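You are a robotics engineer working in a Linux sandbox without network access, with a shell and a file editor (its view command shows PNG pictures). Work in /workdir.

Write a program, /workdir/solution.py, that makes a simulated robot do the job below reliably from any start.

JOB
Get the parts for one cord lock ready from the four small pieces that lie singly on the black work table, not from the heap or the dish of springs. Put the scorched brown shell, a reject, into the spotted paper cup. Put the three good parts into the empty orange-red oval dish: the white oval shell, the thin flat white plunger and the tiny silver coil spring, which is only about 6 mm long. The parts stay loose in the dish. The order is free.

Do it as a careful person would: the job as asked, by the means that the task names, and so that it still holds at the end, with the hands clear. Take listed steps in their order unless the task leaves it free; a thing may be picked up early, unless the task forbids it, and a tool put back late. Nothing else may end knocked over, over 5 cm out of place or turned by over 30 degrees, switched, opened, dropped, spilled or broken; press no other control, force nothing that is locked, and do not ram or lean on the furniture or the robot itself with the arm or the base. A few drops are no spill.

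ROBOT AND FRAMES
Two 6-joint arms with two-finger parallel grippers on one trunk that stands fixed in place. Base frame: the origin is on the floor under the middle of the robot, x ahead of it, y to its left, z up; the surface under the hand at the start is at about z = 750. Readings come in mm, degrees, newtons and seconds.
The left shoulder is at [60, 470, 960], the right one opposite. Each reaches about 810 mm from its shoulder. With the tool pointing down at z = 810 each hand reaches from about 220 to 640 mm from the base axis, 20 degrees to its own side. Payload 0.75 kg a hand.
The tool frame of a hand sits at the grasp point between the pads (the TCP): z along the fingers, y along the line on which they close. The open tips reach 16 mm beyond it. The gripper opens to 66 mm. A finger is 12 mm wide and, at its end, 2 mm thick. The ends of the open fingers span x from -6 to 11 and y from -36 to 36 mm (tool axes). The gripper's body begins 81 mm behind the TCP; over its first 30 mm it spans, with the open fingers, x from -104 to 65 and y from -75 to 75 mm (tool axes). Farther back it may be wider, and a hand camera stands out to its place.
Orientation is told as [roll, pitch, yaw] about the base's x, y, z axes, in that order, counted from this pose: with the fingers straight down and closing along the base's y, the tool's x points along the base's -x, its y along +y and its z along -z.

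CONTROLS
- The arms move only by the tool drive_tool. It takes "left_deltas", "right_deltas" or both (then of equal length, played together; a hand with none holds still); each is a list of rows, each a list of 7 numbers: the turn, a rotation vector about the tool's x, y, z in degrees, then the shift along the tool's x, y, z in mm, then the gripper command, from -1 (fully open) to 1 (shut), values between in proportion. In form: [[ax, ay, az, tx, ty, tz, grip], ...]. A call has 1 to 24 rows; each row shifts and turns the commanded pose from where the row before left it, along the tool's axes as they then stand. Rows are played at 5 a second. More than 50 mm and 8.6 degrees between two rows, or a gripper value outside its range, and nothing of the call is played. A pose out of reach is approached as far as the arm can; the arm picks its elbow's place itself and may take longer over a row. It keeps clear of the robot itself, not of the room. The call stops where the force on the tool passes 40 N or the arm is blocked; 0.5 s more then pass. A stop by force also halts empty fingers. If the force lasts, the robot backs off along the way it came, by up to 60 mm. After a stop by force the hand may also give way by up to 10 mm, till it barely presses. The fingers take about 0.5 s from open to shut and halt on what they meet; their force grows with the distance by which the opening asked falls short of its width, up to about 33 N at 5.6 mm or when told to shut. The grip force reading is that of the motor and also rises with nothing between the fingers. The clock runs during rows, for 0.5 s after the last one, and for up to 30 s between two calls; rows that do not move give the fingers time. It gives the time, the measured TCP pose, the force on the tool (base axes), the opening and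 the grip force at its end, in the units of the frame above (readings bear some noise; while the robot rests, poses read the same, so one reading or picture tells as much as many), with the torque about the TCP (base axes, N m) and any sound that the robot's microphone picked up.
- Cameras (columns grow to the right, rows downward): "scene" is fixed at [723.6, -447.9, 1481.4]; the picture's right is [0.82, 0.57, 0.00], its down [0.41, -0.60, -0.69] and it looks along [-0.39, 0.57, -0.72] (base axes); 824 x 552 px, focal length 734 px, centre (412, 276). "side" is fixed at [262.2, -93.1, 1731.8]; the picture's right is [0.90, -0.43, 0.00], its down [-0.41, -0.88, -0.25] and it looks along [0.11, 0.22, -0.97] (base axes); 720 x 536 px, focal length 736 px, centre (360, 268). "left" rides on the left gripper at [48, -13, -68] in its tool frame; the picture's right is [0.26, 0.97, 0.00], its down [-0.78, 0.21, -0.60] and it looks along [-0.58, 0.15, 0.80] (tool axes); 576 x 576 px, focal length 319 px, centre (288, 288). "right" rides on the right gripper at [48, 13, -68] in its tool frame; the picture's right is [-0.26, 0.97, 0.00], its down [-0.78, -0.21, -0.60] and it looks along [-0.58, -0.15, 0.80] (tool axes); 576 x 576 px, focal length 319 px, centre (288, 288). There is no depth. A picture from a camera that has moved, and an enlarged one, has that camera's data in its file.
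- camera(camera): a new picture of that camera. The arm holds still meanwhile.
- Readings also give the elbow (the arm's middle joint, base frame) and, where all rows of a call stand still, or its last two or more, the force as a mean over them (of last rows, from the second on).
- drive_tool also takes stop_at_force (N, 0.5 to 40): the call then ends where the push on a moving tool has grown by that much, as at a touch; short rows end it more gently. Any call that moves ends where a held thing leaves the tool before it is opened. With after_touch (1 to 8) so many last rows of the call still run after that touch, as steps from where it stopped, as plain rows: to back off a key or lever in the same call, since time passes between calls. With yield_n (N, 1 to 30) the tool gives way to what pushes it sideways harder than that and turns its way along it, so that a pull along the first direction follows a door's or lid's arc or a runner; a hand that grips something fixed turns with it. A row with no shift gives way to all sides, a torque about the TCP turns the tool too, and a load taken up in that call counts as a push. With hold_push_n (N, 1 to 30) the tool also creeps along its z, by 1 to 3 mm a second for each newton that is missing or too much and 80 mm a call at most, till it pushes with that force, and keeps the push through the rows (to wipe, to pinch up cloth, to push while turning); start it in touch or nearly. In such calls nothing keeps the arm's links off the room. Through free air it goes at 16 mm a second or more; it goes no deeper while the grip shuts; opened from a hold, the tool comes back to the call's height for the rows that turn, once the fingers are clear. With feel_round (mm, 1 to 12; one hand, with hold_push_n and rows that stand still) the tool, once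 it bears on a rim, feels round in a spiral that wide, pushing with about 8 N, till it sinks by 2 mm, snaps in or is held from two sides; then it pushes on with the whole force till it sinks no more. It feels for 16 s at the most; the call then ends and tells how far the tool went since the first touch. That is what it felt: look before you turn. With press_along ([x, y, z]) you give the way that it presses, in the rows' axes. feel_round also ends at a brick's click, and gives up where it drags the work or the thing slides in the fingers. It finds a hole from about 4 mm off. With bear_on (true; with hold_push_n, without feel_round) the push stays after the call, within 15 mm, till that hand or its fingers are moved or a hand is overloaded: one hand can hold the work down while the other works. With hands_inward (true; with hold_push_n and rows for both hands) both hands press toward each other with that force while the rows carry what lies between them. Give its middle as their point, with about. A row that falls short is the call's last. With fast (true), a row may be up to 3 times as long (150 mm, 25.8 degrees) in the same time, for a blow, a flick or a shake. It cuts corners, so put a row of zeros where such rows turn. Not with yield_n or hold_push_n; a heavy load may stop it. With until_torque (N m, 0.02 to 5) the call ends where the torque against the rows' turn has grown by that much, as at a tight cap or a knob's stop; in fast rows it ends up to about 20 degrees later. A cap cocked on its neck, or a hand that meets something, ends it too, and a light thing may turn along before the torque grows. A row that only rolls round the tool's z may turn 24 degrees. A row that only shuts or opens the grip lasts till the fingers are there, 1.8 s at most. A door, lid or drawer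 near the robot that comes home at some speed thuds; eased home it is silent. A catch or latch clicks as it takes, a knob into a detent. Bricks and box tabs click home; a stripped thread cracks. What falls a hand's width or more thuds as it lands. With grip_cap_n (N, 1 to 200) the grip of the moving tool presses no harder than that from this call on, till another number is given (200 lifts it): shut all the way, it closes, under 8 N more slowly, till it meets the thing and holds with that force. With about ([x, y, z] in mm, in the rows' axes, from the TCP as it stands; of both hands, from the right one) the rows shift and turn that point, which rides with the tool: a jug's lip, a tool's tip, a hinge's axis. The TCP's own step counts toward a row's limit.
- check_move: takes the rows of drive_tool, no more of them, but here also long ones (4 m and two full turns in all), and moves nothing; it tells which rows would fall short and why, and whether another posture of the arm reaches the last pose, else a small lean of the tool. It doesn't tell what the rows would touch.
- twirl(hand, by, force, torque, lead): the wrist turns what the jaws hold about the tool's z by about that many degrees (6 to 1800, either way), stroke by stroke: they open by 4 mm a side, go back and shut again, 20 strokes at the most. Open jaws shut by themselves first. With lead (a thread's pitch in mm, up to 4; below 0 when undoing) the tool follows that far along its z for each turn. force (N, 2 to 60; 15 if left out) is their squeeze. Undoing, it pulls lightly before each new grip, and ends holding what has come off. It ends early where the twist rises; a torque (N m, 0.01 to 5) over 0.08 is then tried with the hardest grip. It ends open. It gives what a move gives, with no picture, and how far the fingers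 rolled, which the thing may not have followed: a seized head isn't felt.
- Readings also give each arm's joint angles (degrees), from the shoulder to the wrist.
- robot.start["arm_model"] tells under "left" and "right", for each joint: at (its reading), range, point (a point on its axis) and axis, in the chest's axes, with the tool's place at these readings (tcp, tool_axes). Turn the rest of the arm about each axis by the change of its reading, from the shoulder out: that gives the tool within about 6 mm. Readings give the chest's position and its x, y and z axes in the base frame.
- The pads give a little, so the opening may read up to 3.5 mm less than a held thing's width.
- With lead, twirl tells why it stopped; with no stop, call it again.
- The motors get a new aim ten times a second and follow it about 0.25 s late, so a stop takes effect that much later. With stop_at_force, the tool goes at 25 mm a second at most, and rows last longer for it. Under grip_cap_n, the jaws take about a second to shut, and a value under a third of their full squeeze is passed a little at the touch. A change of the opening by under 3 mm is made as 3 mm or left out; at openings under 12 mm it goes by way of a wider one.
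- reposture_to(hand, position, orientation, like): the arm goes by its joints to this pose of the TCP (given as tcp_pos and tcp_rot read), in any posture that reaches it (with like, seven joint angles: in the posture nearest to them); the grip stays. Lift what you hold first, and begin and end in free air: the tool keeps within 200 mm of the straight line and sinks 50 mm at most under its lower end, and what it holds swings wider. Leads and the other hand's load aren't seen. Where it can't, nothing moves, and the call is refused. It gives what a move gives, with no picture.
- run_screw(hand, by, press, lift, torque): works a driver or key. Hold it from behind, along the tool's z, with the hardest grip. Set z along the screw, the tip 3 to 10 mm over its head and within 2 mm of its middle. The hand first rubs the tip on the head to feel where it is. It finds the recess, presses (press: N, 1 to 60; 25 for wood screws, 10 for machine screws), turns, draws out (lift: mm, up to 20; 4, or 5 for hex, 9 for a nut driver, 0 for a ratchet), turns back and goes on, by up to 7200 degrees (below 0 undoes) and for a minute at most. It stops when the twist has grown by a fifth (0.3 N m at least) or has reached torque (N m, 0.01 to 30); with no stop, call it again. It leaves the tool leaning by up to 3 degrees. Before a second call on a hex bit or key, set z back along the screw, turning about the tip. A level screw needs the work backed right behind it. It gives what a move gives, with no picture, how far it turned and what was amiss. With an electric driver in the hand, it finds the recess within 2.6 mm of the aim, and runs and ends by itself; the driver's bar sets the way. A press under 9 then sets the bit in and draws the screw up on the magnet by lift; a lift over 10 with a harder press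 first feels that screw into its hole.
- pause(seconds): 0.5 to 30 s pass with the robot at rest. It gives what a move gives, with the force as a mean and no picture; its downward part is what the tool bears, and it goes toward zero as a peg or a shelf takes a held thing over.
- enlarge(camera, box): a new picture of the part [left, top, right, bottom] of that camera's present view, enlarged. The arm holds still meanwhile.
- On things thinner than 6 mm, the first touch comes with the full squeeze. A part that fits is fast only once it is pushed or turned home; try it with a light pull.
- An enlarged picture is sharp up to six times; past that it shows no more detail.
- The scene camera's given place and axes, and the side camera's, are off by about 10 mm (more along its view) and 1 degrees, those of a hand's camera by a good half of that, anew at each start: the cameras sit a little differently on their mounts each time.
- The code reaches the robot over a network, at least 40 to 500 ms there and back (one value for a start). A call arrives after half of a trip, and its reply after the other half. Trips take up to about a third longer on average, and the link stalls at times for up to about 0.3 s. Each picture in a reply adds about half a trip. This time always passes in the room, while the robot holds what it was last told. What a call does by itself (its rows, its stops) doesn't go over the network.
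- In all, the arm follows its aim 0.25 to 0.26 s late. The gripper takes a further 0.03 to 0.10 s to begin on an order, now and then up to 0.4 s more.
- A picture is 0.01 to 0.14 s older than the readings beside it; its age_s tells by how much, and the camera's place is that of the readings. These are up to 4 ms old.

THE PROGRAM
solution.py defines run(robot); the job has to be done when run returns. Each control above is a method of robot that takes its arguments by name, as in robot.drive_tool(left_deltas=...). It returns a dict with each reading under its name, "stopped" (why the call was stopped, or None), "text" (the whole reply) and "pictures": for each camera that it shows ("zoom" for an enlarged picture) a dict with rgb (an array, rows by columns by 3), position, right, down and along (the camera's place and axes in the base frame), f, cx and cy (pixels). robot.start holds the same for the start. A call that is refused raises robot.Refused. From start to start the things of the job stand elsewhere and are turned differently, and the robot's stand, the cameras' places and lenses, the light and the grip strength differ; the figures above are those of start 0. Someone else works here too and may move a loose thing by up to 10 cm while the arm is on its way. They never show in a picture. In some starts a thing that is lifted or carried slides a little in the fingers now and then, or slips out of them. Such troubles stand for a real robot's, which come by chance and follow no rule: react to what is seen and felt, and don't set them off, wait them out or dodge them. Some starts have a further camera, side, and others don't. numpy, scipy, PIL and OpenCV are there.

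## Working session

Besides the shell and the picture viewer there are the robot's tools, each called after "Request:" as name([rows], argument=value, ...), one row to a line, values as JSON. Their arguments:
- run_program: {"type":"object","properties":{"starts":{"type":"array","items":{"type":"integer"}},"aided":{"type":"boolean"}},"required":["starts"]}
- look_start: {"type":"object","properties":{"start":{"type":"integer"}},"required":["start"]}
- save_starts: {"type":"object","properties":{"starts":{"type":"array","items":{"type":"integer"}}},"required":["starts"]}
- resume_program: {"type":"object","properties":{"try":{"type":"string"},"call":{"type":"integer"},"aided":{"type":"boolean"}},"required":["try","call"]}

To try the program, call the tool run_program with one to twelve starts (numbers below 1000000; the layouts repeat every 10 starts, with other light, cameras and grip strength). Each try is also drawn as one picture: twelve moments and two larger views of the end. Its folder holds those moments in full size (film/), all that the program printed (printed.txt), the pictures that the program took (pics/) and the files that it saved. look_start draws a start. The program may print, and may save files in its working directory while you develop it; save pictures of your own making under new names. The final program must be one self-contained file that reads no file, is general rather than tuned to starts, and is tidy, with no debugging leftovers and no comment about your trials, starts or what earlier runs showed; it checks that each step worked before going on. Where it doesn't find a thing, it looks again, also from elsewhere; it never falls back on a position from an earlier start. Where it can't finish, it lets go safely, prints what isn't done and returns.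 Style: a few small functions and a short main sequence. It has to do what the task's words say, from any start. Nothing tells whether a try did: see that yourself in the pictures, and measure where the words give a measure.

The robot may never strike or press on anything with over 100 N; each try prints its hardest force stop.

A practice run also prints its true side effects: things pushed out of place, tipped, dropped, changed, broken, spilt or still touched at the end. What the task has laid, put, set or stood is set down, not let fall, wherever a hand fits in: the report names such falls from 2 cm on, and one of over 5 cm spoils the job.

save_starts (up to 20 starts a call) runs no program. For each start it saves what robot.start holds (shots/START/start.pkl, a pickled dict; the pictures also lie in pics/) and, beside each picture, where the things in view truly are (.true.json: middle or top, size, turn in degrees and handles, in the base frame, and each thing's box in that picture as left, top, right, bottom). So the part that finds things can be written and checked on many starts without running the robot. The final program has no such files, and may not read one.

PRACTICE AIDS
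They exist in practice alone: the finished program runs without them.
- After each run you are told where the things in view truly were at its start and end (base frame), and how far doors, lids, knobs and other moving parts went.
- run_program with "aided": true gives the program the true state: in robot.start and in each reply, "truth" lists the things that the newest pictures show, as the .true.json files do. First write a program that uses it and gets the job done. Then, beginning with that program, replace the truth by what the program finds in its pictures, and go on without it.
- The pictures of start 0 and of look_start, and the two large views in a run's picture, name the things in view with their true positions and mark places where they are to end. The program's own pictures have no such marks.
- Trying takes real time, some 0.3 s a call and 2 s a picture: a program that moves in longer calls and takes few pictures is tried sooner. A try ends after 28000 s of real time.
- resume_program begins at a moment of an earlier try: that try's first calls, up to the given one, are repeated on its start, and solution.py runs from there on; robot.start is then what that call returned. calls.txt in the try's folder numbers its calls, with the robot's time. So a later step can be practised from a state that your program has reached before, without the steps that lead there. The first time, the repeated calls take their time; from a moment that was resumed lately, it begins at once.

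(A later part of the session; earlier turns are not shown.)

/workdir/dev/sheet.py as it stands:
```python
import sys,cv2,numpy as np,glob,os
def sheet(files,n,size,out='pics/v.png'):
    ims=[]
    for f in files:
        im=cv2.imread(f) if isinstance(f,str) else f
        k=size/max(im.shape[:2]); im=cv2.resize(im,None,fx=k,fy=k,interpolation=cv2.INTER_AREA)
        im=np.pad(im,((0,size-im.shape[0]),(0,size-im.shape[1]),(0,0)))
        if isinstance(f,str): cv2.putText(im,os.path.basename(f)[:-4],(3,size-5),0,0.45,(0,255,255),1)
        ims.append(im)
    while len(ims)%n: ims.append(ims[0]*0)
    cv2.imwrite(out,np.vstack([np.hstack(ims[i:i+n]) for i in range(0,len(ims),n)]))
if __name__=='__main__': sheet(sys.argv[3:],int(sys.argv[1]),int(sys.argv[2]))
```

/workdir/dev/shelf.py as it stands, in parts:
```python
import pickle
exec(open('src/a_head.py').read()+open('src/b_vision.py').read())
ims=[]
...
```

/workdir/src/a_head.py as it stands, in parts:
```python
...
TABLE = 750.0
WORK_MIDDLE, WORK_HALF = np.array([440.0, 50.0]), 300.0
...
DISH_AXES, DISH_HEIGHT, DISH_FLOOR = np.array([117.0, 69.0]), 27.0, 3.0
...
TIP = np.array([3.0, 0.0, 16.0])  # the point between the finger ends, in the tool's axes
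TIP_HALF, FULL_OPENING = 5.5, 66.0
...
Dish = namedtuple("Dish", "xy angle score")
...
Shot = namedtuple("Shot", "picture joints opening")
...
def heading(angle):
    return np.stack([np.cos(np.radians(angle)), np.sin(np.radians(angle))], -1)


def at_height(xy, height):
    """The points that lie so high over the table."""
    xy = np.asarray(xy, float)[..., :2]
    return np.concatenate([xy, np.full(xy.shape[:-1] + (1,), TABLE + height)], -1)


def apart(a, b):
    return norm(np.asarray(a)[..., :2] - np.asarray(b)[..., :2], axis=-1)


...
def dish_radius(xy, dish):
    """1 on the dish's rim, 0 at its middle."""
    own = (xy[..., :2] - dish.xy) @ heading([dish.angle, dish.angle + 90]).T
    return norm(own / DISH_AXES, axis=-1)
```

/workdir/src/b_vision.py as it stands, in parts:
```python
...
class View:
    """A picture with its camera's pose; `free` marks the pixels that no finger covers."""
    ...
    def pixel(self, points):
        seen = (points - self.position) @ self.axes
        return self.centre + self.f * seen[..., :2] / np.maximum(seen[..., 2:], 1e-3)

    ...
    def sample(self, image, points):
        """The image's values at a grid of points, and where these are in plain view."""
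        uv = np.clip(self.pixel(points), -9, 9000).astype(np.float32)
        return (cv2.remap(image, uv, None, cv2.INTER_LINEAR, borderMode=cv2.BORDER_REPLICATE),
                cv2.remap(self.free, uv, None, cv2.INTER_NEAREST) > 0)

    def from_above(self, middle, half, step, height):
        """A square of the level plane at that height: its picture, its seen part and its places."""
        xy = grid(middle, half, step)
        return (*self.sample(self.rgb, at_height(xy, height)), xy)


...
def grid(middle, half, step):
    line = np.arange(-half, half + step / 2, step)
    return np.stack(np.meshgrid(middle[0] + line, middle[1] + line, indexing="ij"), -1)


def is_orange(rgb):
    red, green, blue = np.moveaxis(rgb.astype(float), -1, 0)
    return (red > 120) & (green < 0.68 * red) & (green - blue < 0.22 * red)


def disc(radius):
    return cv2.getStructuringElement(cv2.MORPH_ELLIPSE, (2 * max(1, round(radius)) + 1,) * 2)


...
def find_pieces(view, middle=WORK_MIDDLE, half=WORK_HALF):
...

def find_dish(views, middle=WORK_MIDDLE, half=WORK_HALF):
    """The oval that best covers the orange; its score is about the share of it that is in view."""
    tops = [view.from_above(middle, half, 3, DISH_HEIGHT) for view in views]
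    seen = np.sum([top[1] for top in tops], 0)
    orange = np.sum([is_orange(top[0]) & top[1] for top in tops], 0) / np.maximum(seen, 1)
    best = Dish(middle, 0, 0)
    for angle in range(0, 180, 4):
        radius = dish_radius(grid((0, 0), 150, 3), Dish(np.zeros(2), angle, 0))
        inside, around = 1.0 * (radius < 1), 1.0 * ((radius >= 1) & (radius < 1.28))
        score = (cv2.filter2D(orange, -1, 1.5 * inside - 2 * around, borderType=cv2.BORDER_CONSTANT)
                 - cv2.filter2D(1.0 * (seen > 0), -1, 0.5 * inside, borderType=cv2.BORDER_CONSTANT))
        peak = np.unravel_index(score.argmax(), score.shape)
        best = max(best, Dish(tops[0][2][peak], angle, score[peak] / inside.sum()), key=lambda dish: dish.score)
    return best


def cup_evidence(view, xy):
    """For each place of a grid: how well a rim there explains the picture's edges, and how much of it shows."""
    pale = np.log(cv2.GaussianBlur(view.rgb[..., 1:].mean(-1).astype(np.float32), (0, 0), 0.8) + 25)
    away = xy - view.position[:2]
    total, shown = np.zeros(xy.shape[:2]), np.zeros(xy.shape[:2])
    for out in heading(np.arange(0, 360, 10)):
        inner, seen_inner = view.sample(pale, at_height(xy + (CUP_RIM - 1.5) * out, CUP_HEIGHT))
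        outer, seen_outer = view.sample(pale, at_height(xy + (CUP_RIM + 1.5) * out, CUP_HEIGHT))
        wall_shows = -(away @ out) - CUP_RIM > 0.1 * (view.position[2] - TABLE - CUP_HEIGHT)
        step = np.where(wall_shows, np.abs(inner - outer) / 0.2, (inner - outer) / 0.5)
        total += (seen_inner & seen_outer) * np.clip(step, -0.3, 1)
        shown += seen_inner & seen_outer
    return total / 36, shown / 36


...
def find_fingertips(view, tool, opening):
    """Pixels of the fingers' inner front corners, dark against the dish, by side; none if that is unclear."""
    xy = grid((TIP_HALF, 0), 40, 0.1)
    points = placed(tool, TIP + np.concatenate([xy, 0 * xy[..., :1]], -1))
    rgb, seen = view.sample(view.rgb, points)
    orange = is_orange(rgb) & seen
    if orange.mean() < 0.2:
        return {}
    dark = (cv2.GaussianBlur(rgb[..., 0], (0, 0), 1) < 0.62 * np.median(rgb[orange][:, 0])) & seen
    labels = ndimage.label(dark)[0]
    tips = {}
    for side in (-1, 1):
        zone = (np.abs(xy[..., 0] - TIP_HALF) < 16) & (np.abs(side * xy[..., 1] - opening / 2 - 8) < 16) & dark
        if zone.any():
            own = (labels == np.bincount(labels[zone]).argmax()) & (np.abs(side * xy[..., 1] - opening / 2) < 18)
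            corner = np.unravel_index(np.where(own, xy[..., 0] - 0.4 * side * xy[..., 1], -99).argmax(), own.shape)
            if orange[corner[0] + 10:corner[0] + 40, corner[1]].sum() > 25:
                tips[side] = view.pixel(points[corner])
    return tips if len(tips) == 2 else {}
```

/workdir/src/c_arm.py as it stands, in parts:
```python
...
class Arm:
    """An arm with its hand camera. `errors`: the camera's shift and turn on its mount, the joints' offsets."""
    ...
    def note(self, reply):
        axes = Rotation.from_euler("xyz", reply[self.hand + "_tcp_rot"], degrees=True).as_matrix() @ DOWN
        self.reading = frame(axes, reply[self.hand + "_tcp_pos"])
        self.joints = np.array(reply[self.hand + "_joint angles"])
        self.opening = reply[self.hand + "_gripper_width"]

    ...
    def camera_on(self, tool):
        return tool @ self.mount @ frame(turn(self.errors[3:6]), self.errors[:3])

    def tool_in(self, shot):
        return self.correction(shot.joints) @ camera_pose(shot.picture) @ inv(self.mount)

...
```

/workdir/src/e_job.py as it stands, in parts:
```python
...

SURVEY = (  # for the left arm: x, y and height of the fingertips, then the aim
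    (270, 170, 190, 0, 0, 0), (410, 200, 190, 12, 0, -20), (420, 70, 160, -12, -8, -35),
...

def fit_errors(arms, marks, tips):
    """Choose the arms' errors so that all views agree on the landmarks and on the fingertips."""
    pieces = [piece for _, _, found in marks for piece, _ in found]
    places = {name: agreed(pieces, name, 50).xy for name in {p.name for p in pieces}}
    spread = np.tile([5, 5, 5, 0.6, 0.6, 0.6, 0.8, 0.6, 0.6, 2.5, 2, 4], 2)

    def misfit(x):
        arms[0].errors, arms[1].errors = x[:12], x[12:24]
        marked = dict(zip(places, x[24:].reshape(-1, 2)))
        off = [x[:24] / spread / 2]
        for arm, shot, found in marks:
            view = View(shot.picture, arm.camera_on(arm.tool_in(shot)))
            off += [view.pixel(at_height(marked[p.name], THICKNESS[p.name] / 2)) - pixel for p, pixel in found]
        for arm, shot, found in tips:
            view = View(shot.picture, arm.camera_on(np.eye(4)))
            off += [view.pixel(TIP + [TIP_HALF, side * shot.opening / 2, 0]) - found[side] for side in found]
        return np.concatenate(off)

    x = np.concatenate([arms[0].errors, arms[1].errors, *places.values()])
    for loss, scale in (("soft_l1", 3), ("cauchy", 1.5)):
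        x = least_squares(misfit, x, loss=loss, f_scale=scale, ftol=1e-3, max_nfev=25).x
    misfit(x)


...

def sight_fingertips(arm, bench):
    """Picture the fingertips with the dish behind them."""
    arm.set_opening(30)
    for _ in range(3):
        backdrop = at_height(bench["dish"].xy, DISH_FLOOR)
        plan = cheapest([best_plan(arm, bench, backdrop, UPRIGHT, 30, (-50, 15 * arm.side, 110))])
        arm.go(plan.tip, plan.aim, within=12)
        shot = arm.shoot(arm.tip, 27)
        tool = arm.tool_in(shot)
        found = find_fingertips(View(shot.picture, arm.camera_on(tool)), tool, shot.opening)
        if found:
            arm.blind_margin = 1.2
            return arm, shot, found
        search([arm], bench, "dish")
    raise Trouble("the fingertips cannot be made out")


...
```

View /workdir/pics/v.png

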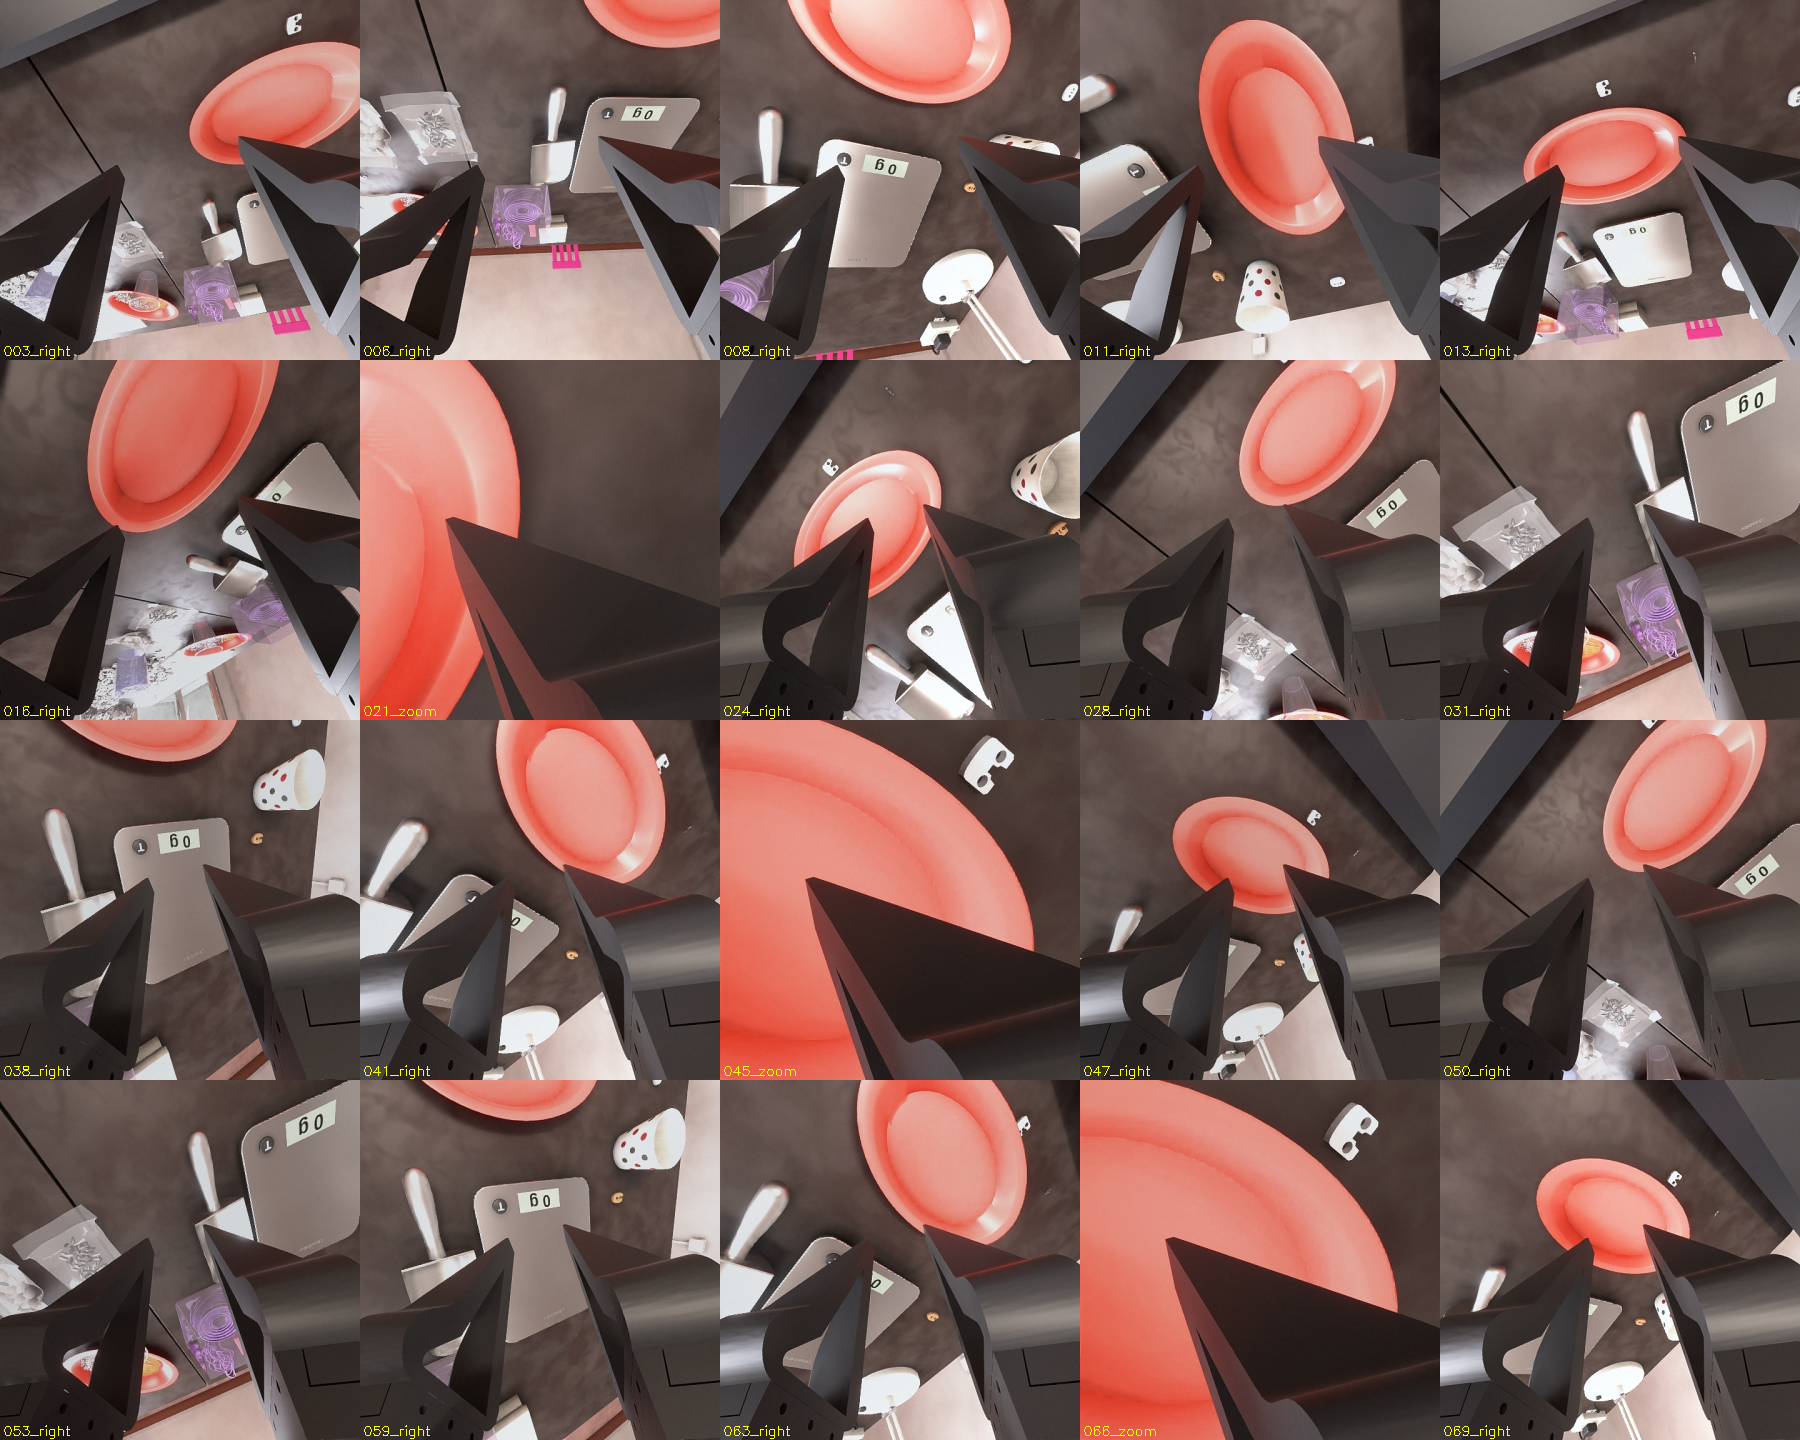

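```bash
cd /workdir; python3 dev/sheet.py 6 300 $(ls runs/006_start9/pics/*.png | grep -v 000_ | head -48 | sed -n '1,24p;34,45p')
```

```text
(no output)
```

View /workdir/pics/v.png

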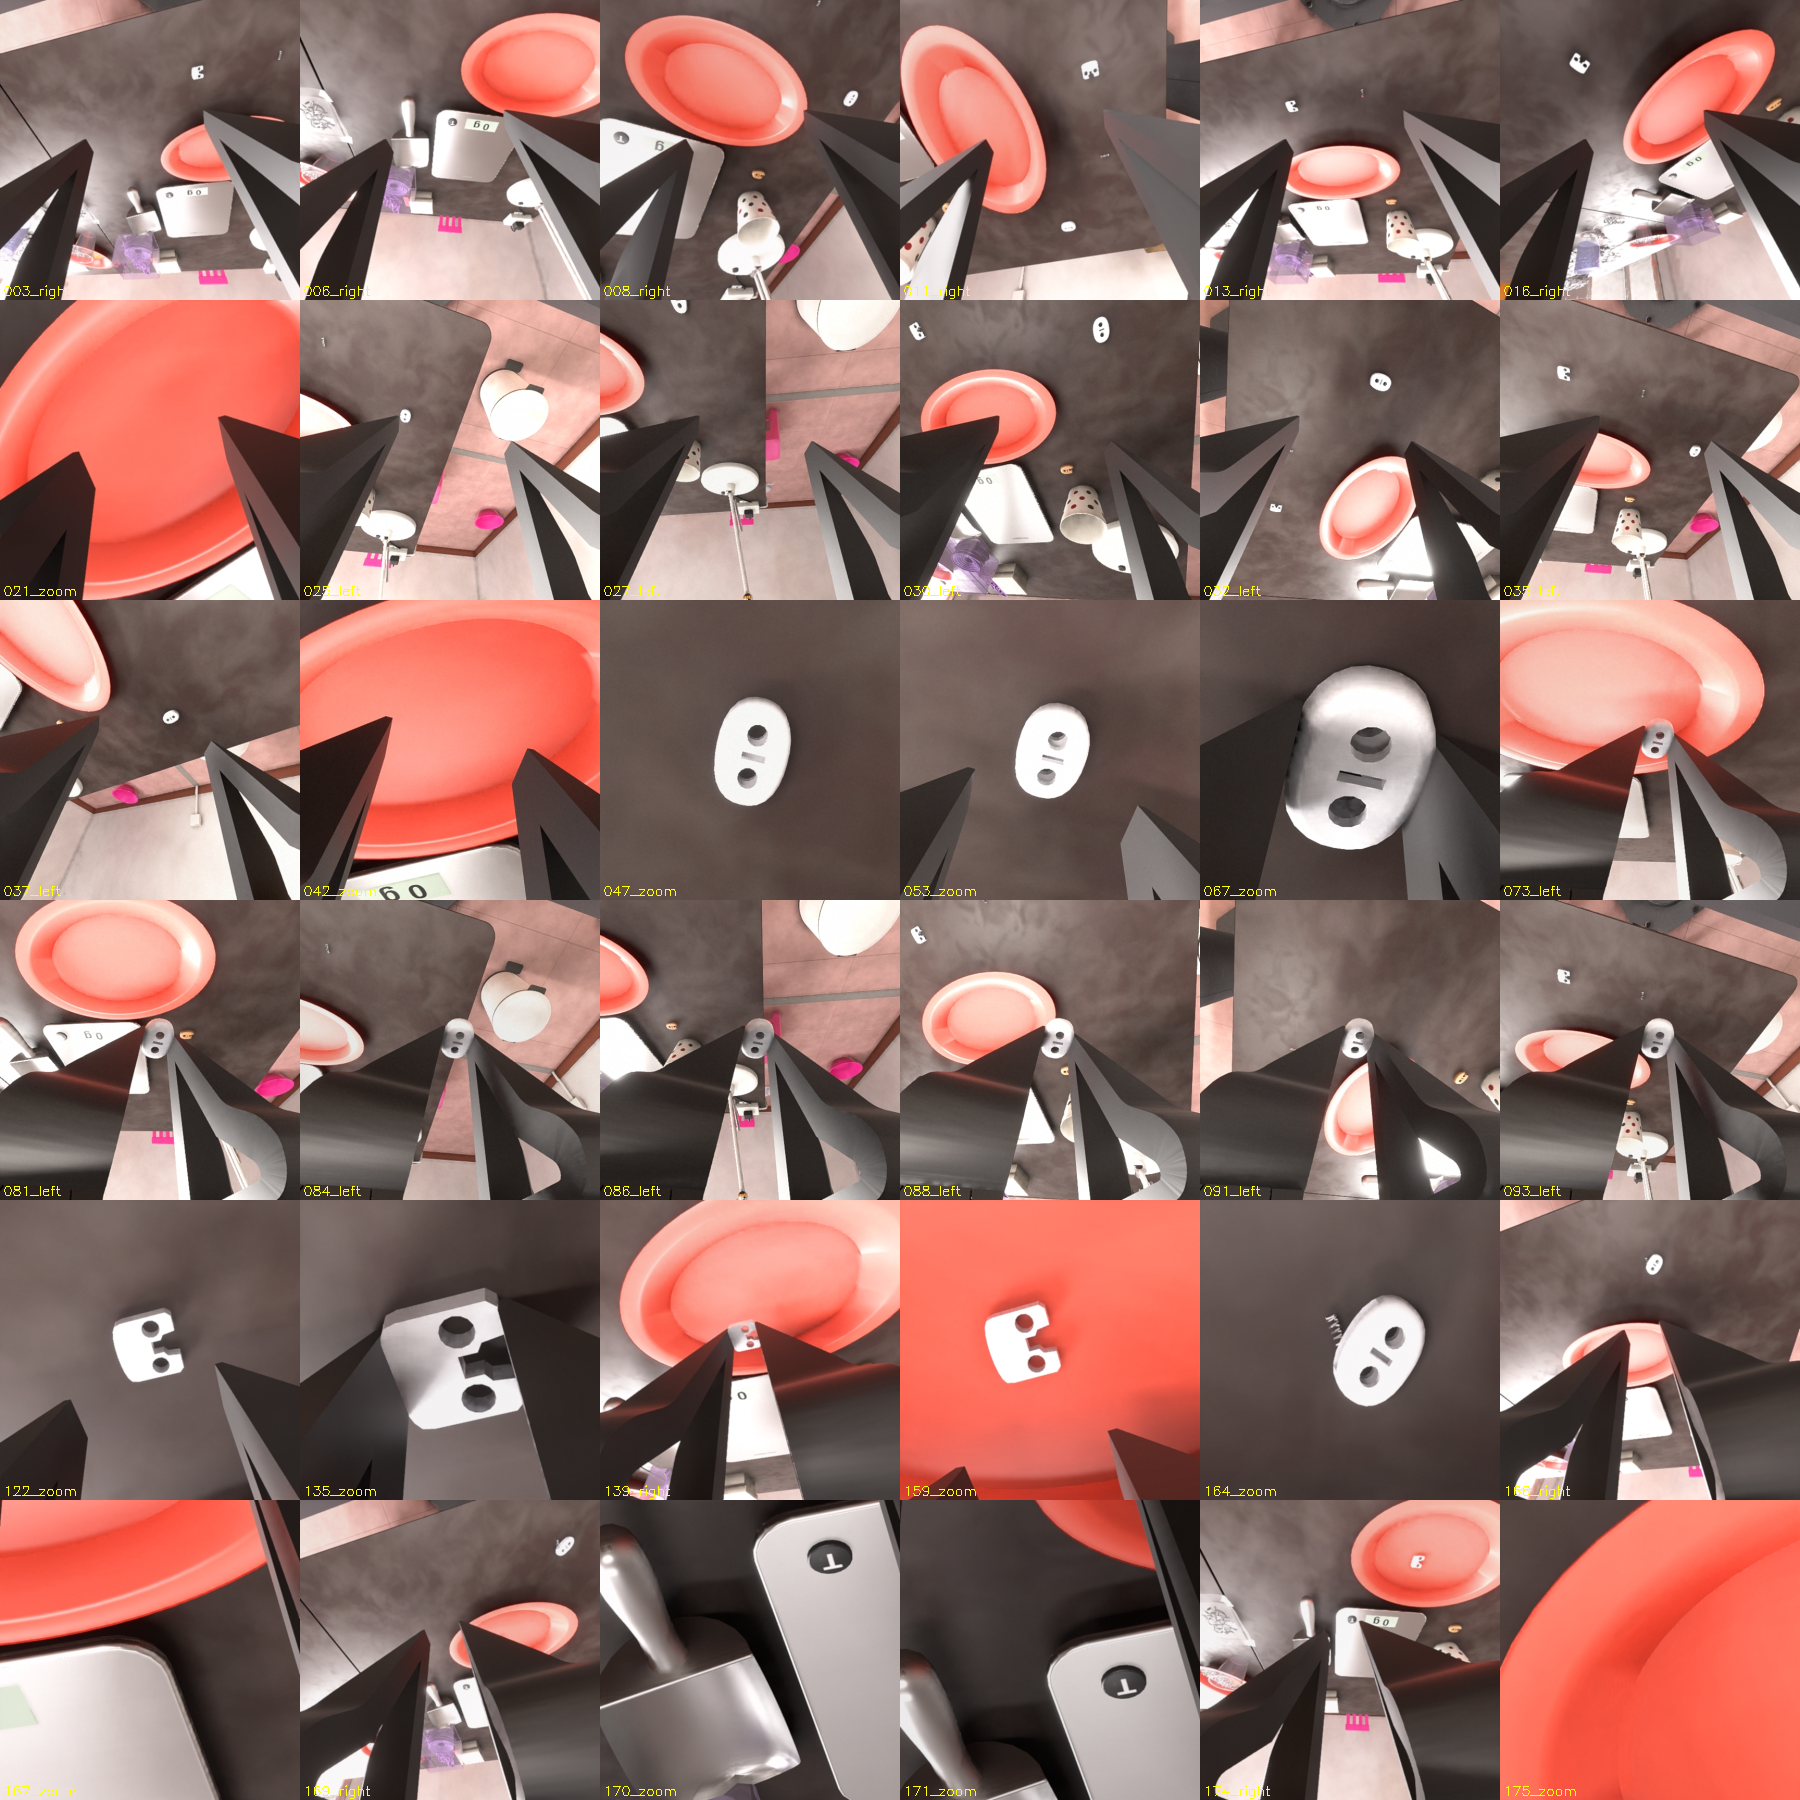

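```bash
cd /workdir && python3 - <<'E'
import re
s=open('src/b_vision.py').read()
a=s.index('def is_orange'); b=s.index('def disc')
s=s[:a]+s[b:]
a=s.index('def find_dish'); b=s.index('def cup_evidence')
s=s[:a]+'''def find_dish(view):
    """The oval whose edge best parts red from the rest; the score is about the share of it that shows."""
    rgb, seen, xy = view.from_above(WORK_MIDDLE, WORK_HALF, 3, DISH_HEIGHT)
    red, green, blue = np.moveaxis(rgb.astype(np.float32), -1, 0)
    reddish = (red > 150) & (red - green > 12 + 0.3 * (255 - red)) & (green - blue < 0.22 * red)
    vote = np.where(reddish, 1.0, np.where(green > 230, 0.0, -1.0)) * seen
    best = Dish(WORK_MIDDLE, 0, 0)
    for angle in range(0, 180, 4):
        radius = dish_radius(grid((0, 0), 141, 3), Dish(np.zeros(2), angle, 0))
        inside, around = (radius > 0.78) & (radius < 1), (radius >= 1) & (radius < 1.18)
        score = cv2.filter2D(vote, -1, (inside / inside.sum() - around / around.sum()) / 2, borderType=cv2.BORDER_CONSTANT)
        peak = np.unravel_index(score.argmax(), score.shape)
        best = max(best, Dish(xy[peak], angle, score[peak]), key=lambda dish: dish.score)
    return best


def dish_edge(view, dish, band):
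    """Rays, in the camera's axes, to where the picture darkens within that distance of the dish's rim."""
    around = heading(np.arange(0, 360, 6))
    outward = around / DISH_AXES / norm(around / DISH_AXES, axis=1, keepdims=True)
    own = (around * DISH_AXES)[:, None] + outward[:, None] * np.arange(-band, band, 0.25)[:, None]
    points = at_height(dish.xy + own @ heading([dish.angle, dish.angle + 90]), DISH_HEIGHT)
    red, seen = view.sample(view.rgb[..., 0].astype(np.float32), points)
    fall = -ndimage.gaussian_filter1d(red, 3, order=1) * ndimage.minimum_filter1d(seen, 17, mode="constant")
    rays = (points[np.arange(len(points)), fall.argmax(1)] - view.position)[fall.max(1) > 5]
    return rays[norm(rays[:, :2], axis=1) < -1.2 * rays[:, 2]] @ view.axes


'''+s[b:]
s=s.replace('''    orange = is_orange(rgb) & seen
    if orange.mean() < 0.2:''','''    orange = (rgb[..., 0] > 150) & seen
    if orange.mean() < 0.2:''')
open('src/b_vision.py','w').write(s)
s=open('src/e_job.py').read()
a=s.index('def fit_errors'); b=s.index('def sight_fingertips')
s=s[:a]+'''def fit_errors(arm, dish, shots, band, fingertips=None):
    """Choose the arm's errors so that all shots agree on the dish's rim and on the fingertips."""
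    edges = [(shot, dish_edge(arm.view(shot), dish, band)) for shot in shots]

    def off_rim(x):
        arm.errors, oval, off = x[:12], Dish(x[12:14], x[14], 0), []
        for shot, rays in edges:
            pose = arm.camera_on(arm.tool_in(shot))
            rays = rays @ pose[:3, :3].T
            points = pose[:3, 3] + rays * (TABLE + DISH_HEIGHT - pose[2, 3]) / rays[:, 2:]
            off.append(apart(points, oval.xy) * (1 - 1 / dish_radius(points, oval)))
        return np.concatenate(off)

    def misfit(x):
        off = [np.arcsinh(off_rim(x) * 8 / band) / 2, x[:12] / LIKELY_ERRORS]
        if fingertips:
            shot, found = fingertips
            view = View(shot.picture, arm.camera_on(np.eye(4)))
            off += [view.pixel(TIP + [TIP_HALF, side * shot.opening / 2, 0]) - found[side] for side in found]
        return np.concatenate(off)

    x = least_squares(misfit, [*arm.errors, *dish.xy, dish.angle], ftol=1e-4, max_nfev=30).x
    off = np.abs(off_rim(x))
    return Dish(x[12:14], x[14], (off < 1.5).sum() / 60)


'''+s[b:]
s=s.replace('''SURVEY = (''','''LIKELY_ERRORS = np.array([5, 5, 5, 0.6, 0.6, 0.6, 0.8, 0.6, 0.6, 2.5, 2, 4])
SURVEY = (''')
open('src/e_job.py','w').write(s)
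E
cat > dev/lib.py <<'E'
import pickle,glob,time,json,sys,os
exec(''.join(open(f).read() for f in sorted(glob.glob('/workdir/src/*.py'))))
np.set_printoptions(precision=1,suppress=True,linewidth=220)
class R: pass
def load(d):
    st,SH=pickle.load(open(d+'/shots.pkl','rb'))
    for c,p in st['pictures'].items(): p['rgb']=np.zeros((576,576,3),'uint8')
    r=R(); r.start=st; arms={h:Arm(r,h) for h in('left','right')}
    files=sorted(f for f in glob.glob(d+'/pics/*.png') if '/000_' not in f)
    assert len(files)==len(SH),(len(files),len(SH))
    for s,f in zip(SH,files): s['file']=f
    return arms,SH
def shot(s): return Shot(dict(s['pic'],rgb=cv2.imread(s['file'])[...,::-1].copy()),s['joints'],s['opening'])
def view(arms,s):
    a=arms[s['hand']]; a.errors,a.sag,a.blind_margin=s['errors'],s['sag'],s['margin']; return a.view(shot(s))
E
cat > dev/t2.py <<'E'
exec(open('dev/lib.py').read())
def cal(a,shots,T):
    t0=time.time(); ds=[find_dish(a.view(s)) for s in shots]; print('  dish',[(round(d.score,2),int(apart(d.xy,T['dish']))) for d in ds])
    d=max(ds,key=lambda d:d.score)
    for band in (45,15,5): d=fit_errors(a,d,shots,band)
    print('  ',a.errors,d.xy-T['dish'][:2],round(d.angle,1),round(d.score,2),[len(dish_edge(a.view(s),d,5)) for s in shots],round(time.time()-t0,1))
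    return d
def pcs(a,shots,T):
    a.blind_margin=2
    ps=[p for s in shots for p in find_pieces(a.view(s))]
    for n in ('shell','plunger','reject'): print('     ',n,*[p.xy-T[n][:2] for p in ps if p.name==n])
for s in (0,5,6):
    L,M,T=pickle.load(open(f'runs/004_start{s}/log.pkl','rb'))
    r=R(); r.start=pickle.load(open(f'shots/{s}/start.pkl','rb')); a=Arm(r,'left'); shots=[]
    for tag,h,cp,cR,g,rep in L:
        if h!='left': continue
        if not tag.startswith('pic'): last=rep; continue
        pic=dict(list(rep['pictures'].values())[0]); pic['rgb']=cv2.imdecode(pic['rgb'],1)
        shots.append((tag,Shot(pic,np.array(last['left_joint angles']),last['left_gripper_width']),last))
    T={'shell':T['cord lock shell'],'plunger':T['cord lock plunger'],'reject':T['scorched reject shell'],'dish':T['orange dish']}
    sv=[sh for t,sh,_ in shots if t=='pic:survey'][1:8]; print(s)
    d=cal(a,sv,T); sh=shots[0][1]; tool=a.tool_in(sh); f=find_fingertips(View(sh.picture,a.camera_on(tool)),tool,sh.opening)
    d=fit_errors(a,d,sv,5,(sh,f)); print('  ',a.errors,d.xy-T['dish'][:2])
    pcs(a,sv,T); out=[]
    for tag,sh,last in shots:
        if 'touch' in tag: a.note(last); out.append(round(a.height,1))
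    print('   touch',*out)
for d in ('006_start0','006_start2','006_start9'):
    arms,SH=load('runs/'+d); T=SH[0]['truth']
    for h in arms:
        sv=[shot(s) for s in SH if s['hand']==h][:6]
        if sv: print(d,h); cal(arms[h],sv,T); pcs(arms[h],sv,T)
E
python3 dev/t2.py
```

```text
0
  dish [(np.float64(0.5), 14), (np.float64(0.32), 368), (np.float64(0.54), 25), (np.float64(0.38), 8), (np.float64(0.47), 4), (np.float64(0.69), 16), (np.float64(0.46), 19)]
   [-0.1  4.8 -5.8  0.7 -0.1  0.  -0.   0.3 -0.4 -1.7 -0.8 -2.5] [7.7 6.2] 91.5 2.93 [31, 0, 30, 20, 29, 32, 30] 1.4
   [ 1.2  0.1 -4.7  0.1 -0.2 -0.4 -0.   0.2 -0.5 -1.5 -0.9 -3. ] [7.4 3.9]
      shell [10.2  3.6] [7.9 3.4] [7.7 2.7] [8.3 2.1] [8.6 4. ]
      plunger [9.3 2.9]
      reject [10.8  3.6] [13.   3.2] [9.4 3. ] [9. 2.] [8.6 1.7]
   touch -0.2 -0.1 0.2 0.4
5
  dish [(np.float64(0.6), 11), (np.float64(0.35), 362), (np.float64(0.58), 20), (np.float64(0.54), 8), (np.float64(0.53), 10), (np.float64(0.81), 10), (np.float64(0.68), 13)]
   [ 0.1  2.5 -2.2  0.2 -0.2 -0.2 -0.   0.6 -1.  -2.8  1.   1. ] [5.9 7.7] 90.2 4.1 [36, 13, 39, 35, 30, 53, 42] 1.3
   [-4.7  1.3 -0.7  0.3  0.8 -0.2 -0.   0.3 -1.  -2.7  1.   0.3] [5.6 6.2]
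      shell [5.6 6.8] [ 182.8 -220.3] [5.1 4.4] [5.4 7.1] [4.4 6.3] [108.7 111.9] [ 244.4 -373. ]
      plunger [6.8 5.7] [5.5 3.5]
      reject [7.9 7.7] [9.2 8.4] [6.7 6.7] [6.1 6.8] [6.9 5.9] [-316.6  199. ] [7.4 7.9]
   touch -1.8 -0.7 0.5 1.1
6
  dish [(np.float64(0.44), 5), (np.float64(0.23), 436), (np.float64(0.59), 10), (np.float64(0.48), 6), (np.float64(0.58), 7), (np.float64(0.83), 10), (np.float64(0.55), 12)]
   [ 3.4 -0.3 10.3 -0.5 -0.1 -0.  -0.   0.6 -1.3  2.3  1.4 -2.4] [-9.4 -5.4] 88.6 3.62 [33, 6, 31, 24, 39, 54, 36] 1.3
   [ 4.3  0.1 12.5 -0.3 -0.3  0.  -0.   0.3 -1.1  2.3  1.2 -2.3] [-8.7 -6.1]
      shell [-3. -5.] [-3.6 -7.1] [-3.  -4.3] [-4.2 -4.6] [ 217.3 -390.2] [-3.5 -4.4]
      plunger [-8.2 -3.3]
      reject [-4.6 -9.4] [ -4.  -11.9] [-2.9 -8.8] [-4.9 -9.5] [ -5.1 -10.3] [ -4.9 -11.4] [-326.1  192.5] [-4.4 -8.6]
   touch -1.0 -0.4 0.2 0.8
006_start0 left
  dish [(np.float64(0.26), 413), (np.float64(0.27), 398), (np.float64(0.54), 4), (np.float64(0.55), 25), (np.float64(0.46), 18), (np.float64(0.28), 336)]
   [ 1.6  3.  -3.7  0.5 -0.4 -0.3 -0.   0.1 -0.3 -2.1 -0.7 -2.2] [10.1  8.1] 91.5 1.6 [0, 10, 35, 14, 21, 15] 1.2
      shell [11.9  7.1] [8.8 6.8] [10.3  5.4] [12.4  8.8]
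      plunger [11.1  5.3] [12.8  5.1] [14.2  6.4]
      reject [10.   7.5] [15.6  9.6]
006_start0 right
  dish [(np.float64(0.33), 25), (np.float64(0.36), 16), (np.float64(0.65), 9), (np.float64(0.69), 5), (np.float64(0.5), 6), (np.float64(0.73), 7)]
   [ 6.   1.9 -0.1  0.2  0.5  0.3 -0.   0.2 -0.4  0.7  0.7  3.4] [-3.4  0.2] 91.9 2.85 [15, 16, 40, 48, 14, 40] 1.1
      shell [-2.2  1.6]
      plunger [-1.2  0.6] [-2.8  1.1] [-0.5 -2.3] [-1.8 -0.8]
      reject [-2.2  0.9] [ 2.  -0.3]
006_start2 right
  dish [(np.float64(0.47), 17), (np.float64(0.23), 82), (np.float64(0.43), 30), (np.float64(0.48), 6), (np.float64(0.47), 26), (np.float64(0.41), 11)]
   [ -2.   -0.6 -22.2   0.2   0.5   0.5  -0.    0.1  -0.6   2.1  -0.7   1.6] [-0.2  1.8] 92.0 2.92 [32, 15, 35, 41, 27, 29] 1.2
      shell [ 236.  -339.7] [-4.7  5.4]
      plunger [0.4 2.5] [57.9 52.3] [0.9 0.7]
      reject [-2.9  0.9]
006_start9 left
  dish [(np.float64(0.35), 379), (np.float64(0.29), 393), (np.float64(0.46), 2), (np.float64(0.49), 2), (np.float64(0.43), 5), (np.float64(0.3), 86)]
   [-1.  -2.  -2.5  0.3 -0.2 -0.2 -0.   0.2  0.  -1.7 -0.   1.8] [5.4 8. ] 90.0 1.38 [0, 10, 33, 14, 16, 9] 1.1
      shell [4.2 6.5] [5.7 4.7] [7.3 8.3]
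      plunger [5.4 3.6] [8.3 3.7] [10.3  5.6]
      reject [4.1 7.6] [9.2 8.9]
006_start9 right
  dish [(np.float64(0.37), 17), (np.float64(0.44), 10), (np.float64(0.66), 5), (np.float64(0.62), 3), (np.float64(0.48), 3), (np.float64(0.7), 5)]
   [ 4.1 -0.8 -0.9  0.2 -0.2 -0.3 -0.   0.4 -0.4 -0.5  1.8 -2.4] [-4.7 -3.5] 90.3 3.08 [20, 25, 43, 44, 17, 35] 1.1
      shell [-2.6 -3. ]
      plunger [-2.6 -1.9] [-4.3 -1.4] [-1.7 -5.2] [-3.3 -3.5]
      reject [-3.7 -4.1] [ 0.1 -5.7]
```

```bash
cd /workdir; grep -n 'spring\|open' runs/006_start0/log.txt | grep -v plan_ | cut -c1-160 | tail -14; python3 dev/sheet.py 4 400 $(ls runs/006_start0/pics/*.png | tail -8)
```

```text
122:80 108s     open r 31.2 -> 29.9 0.0 h116.1
135:92 118s     open r 0.0 -> 14.2 32.9 h-0.7
167:114 138s     open r 23.2 -> 23.5 0.1 h3.2
179:118 143s     open r 18.9 -> 19.4 0.2 h61.7
183:121 146s close_look right spring -> spring[293.4   0.5] w3.2@90/11.0 s33.2 err[5.4 0.5] cpu0.0
185:122 148s     open r 18.7 -> 19.4 0.0 h123.7
189:125 150s close_look right spring -> spring[293.2  -0. ] w3.3@90/11.2 s25.7 err[ 5.2 -0. ] cpu0.0
199:135 159s     open r 0.0 -> 2.0 33.0 h-1.1
203:138 162s holds right spring -> True cpu0.0
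204:138 162s pick_up spring -> right cpu1.5
221:147 170s holds right spring -> True cpu0.0
232:158 180s     open r 11.0 -> 10.7 0.0 h3.3
236:161 183s close_look right spring -> spring[409.6 -49.1] w3.8@90/11.6 s29.6 err[ 6.6 -1.1] cpu0.0
237:161 183s put_down right spring -> None cpu1.2
```

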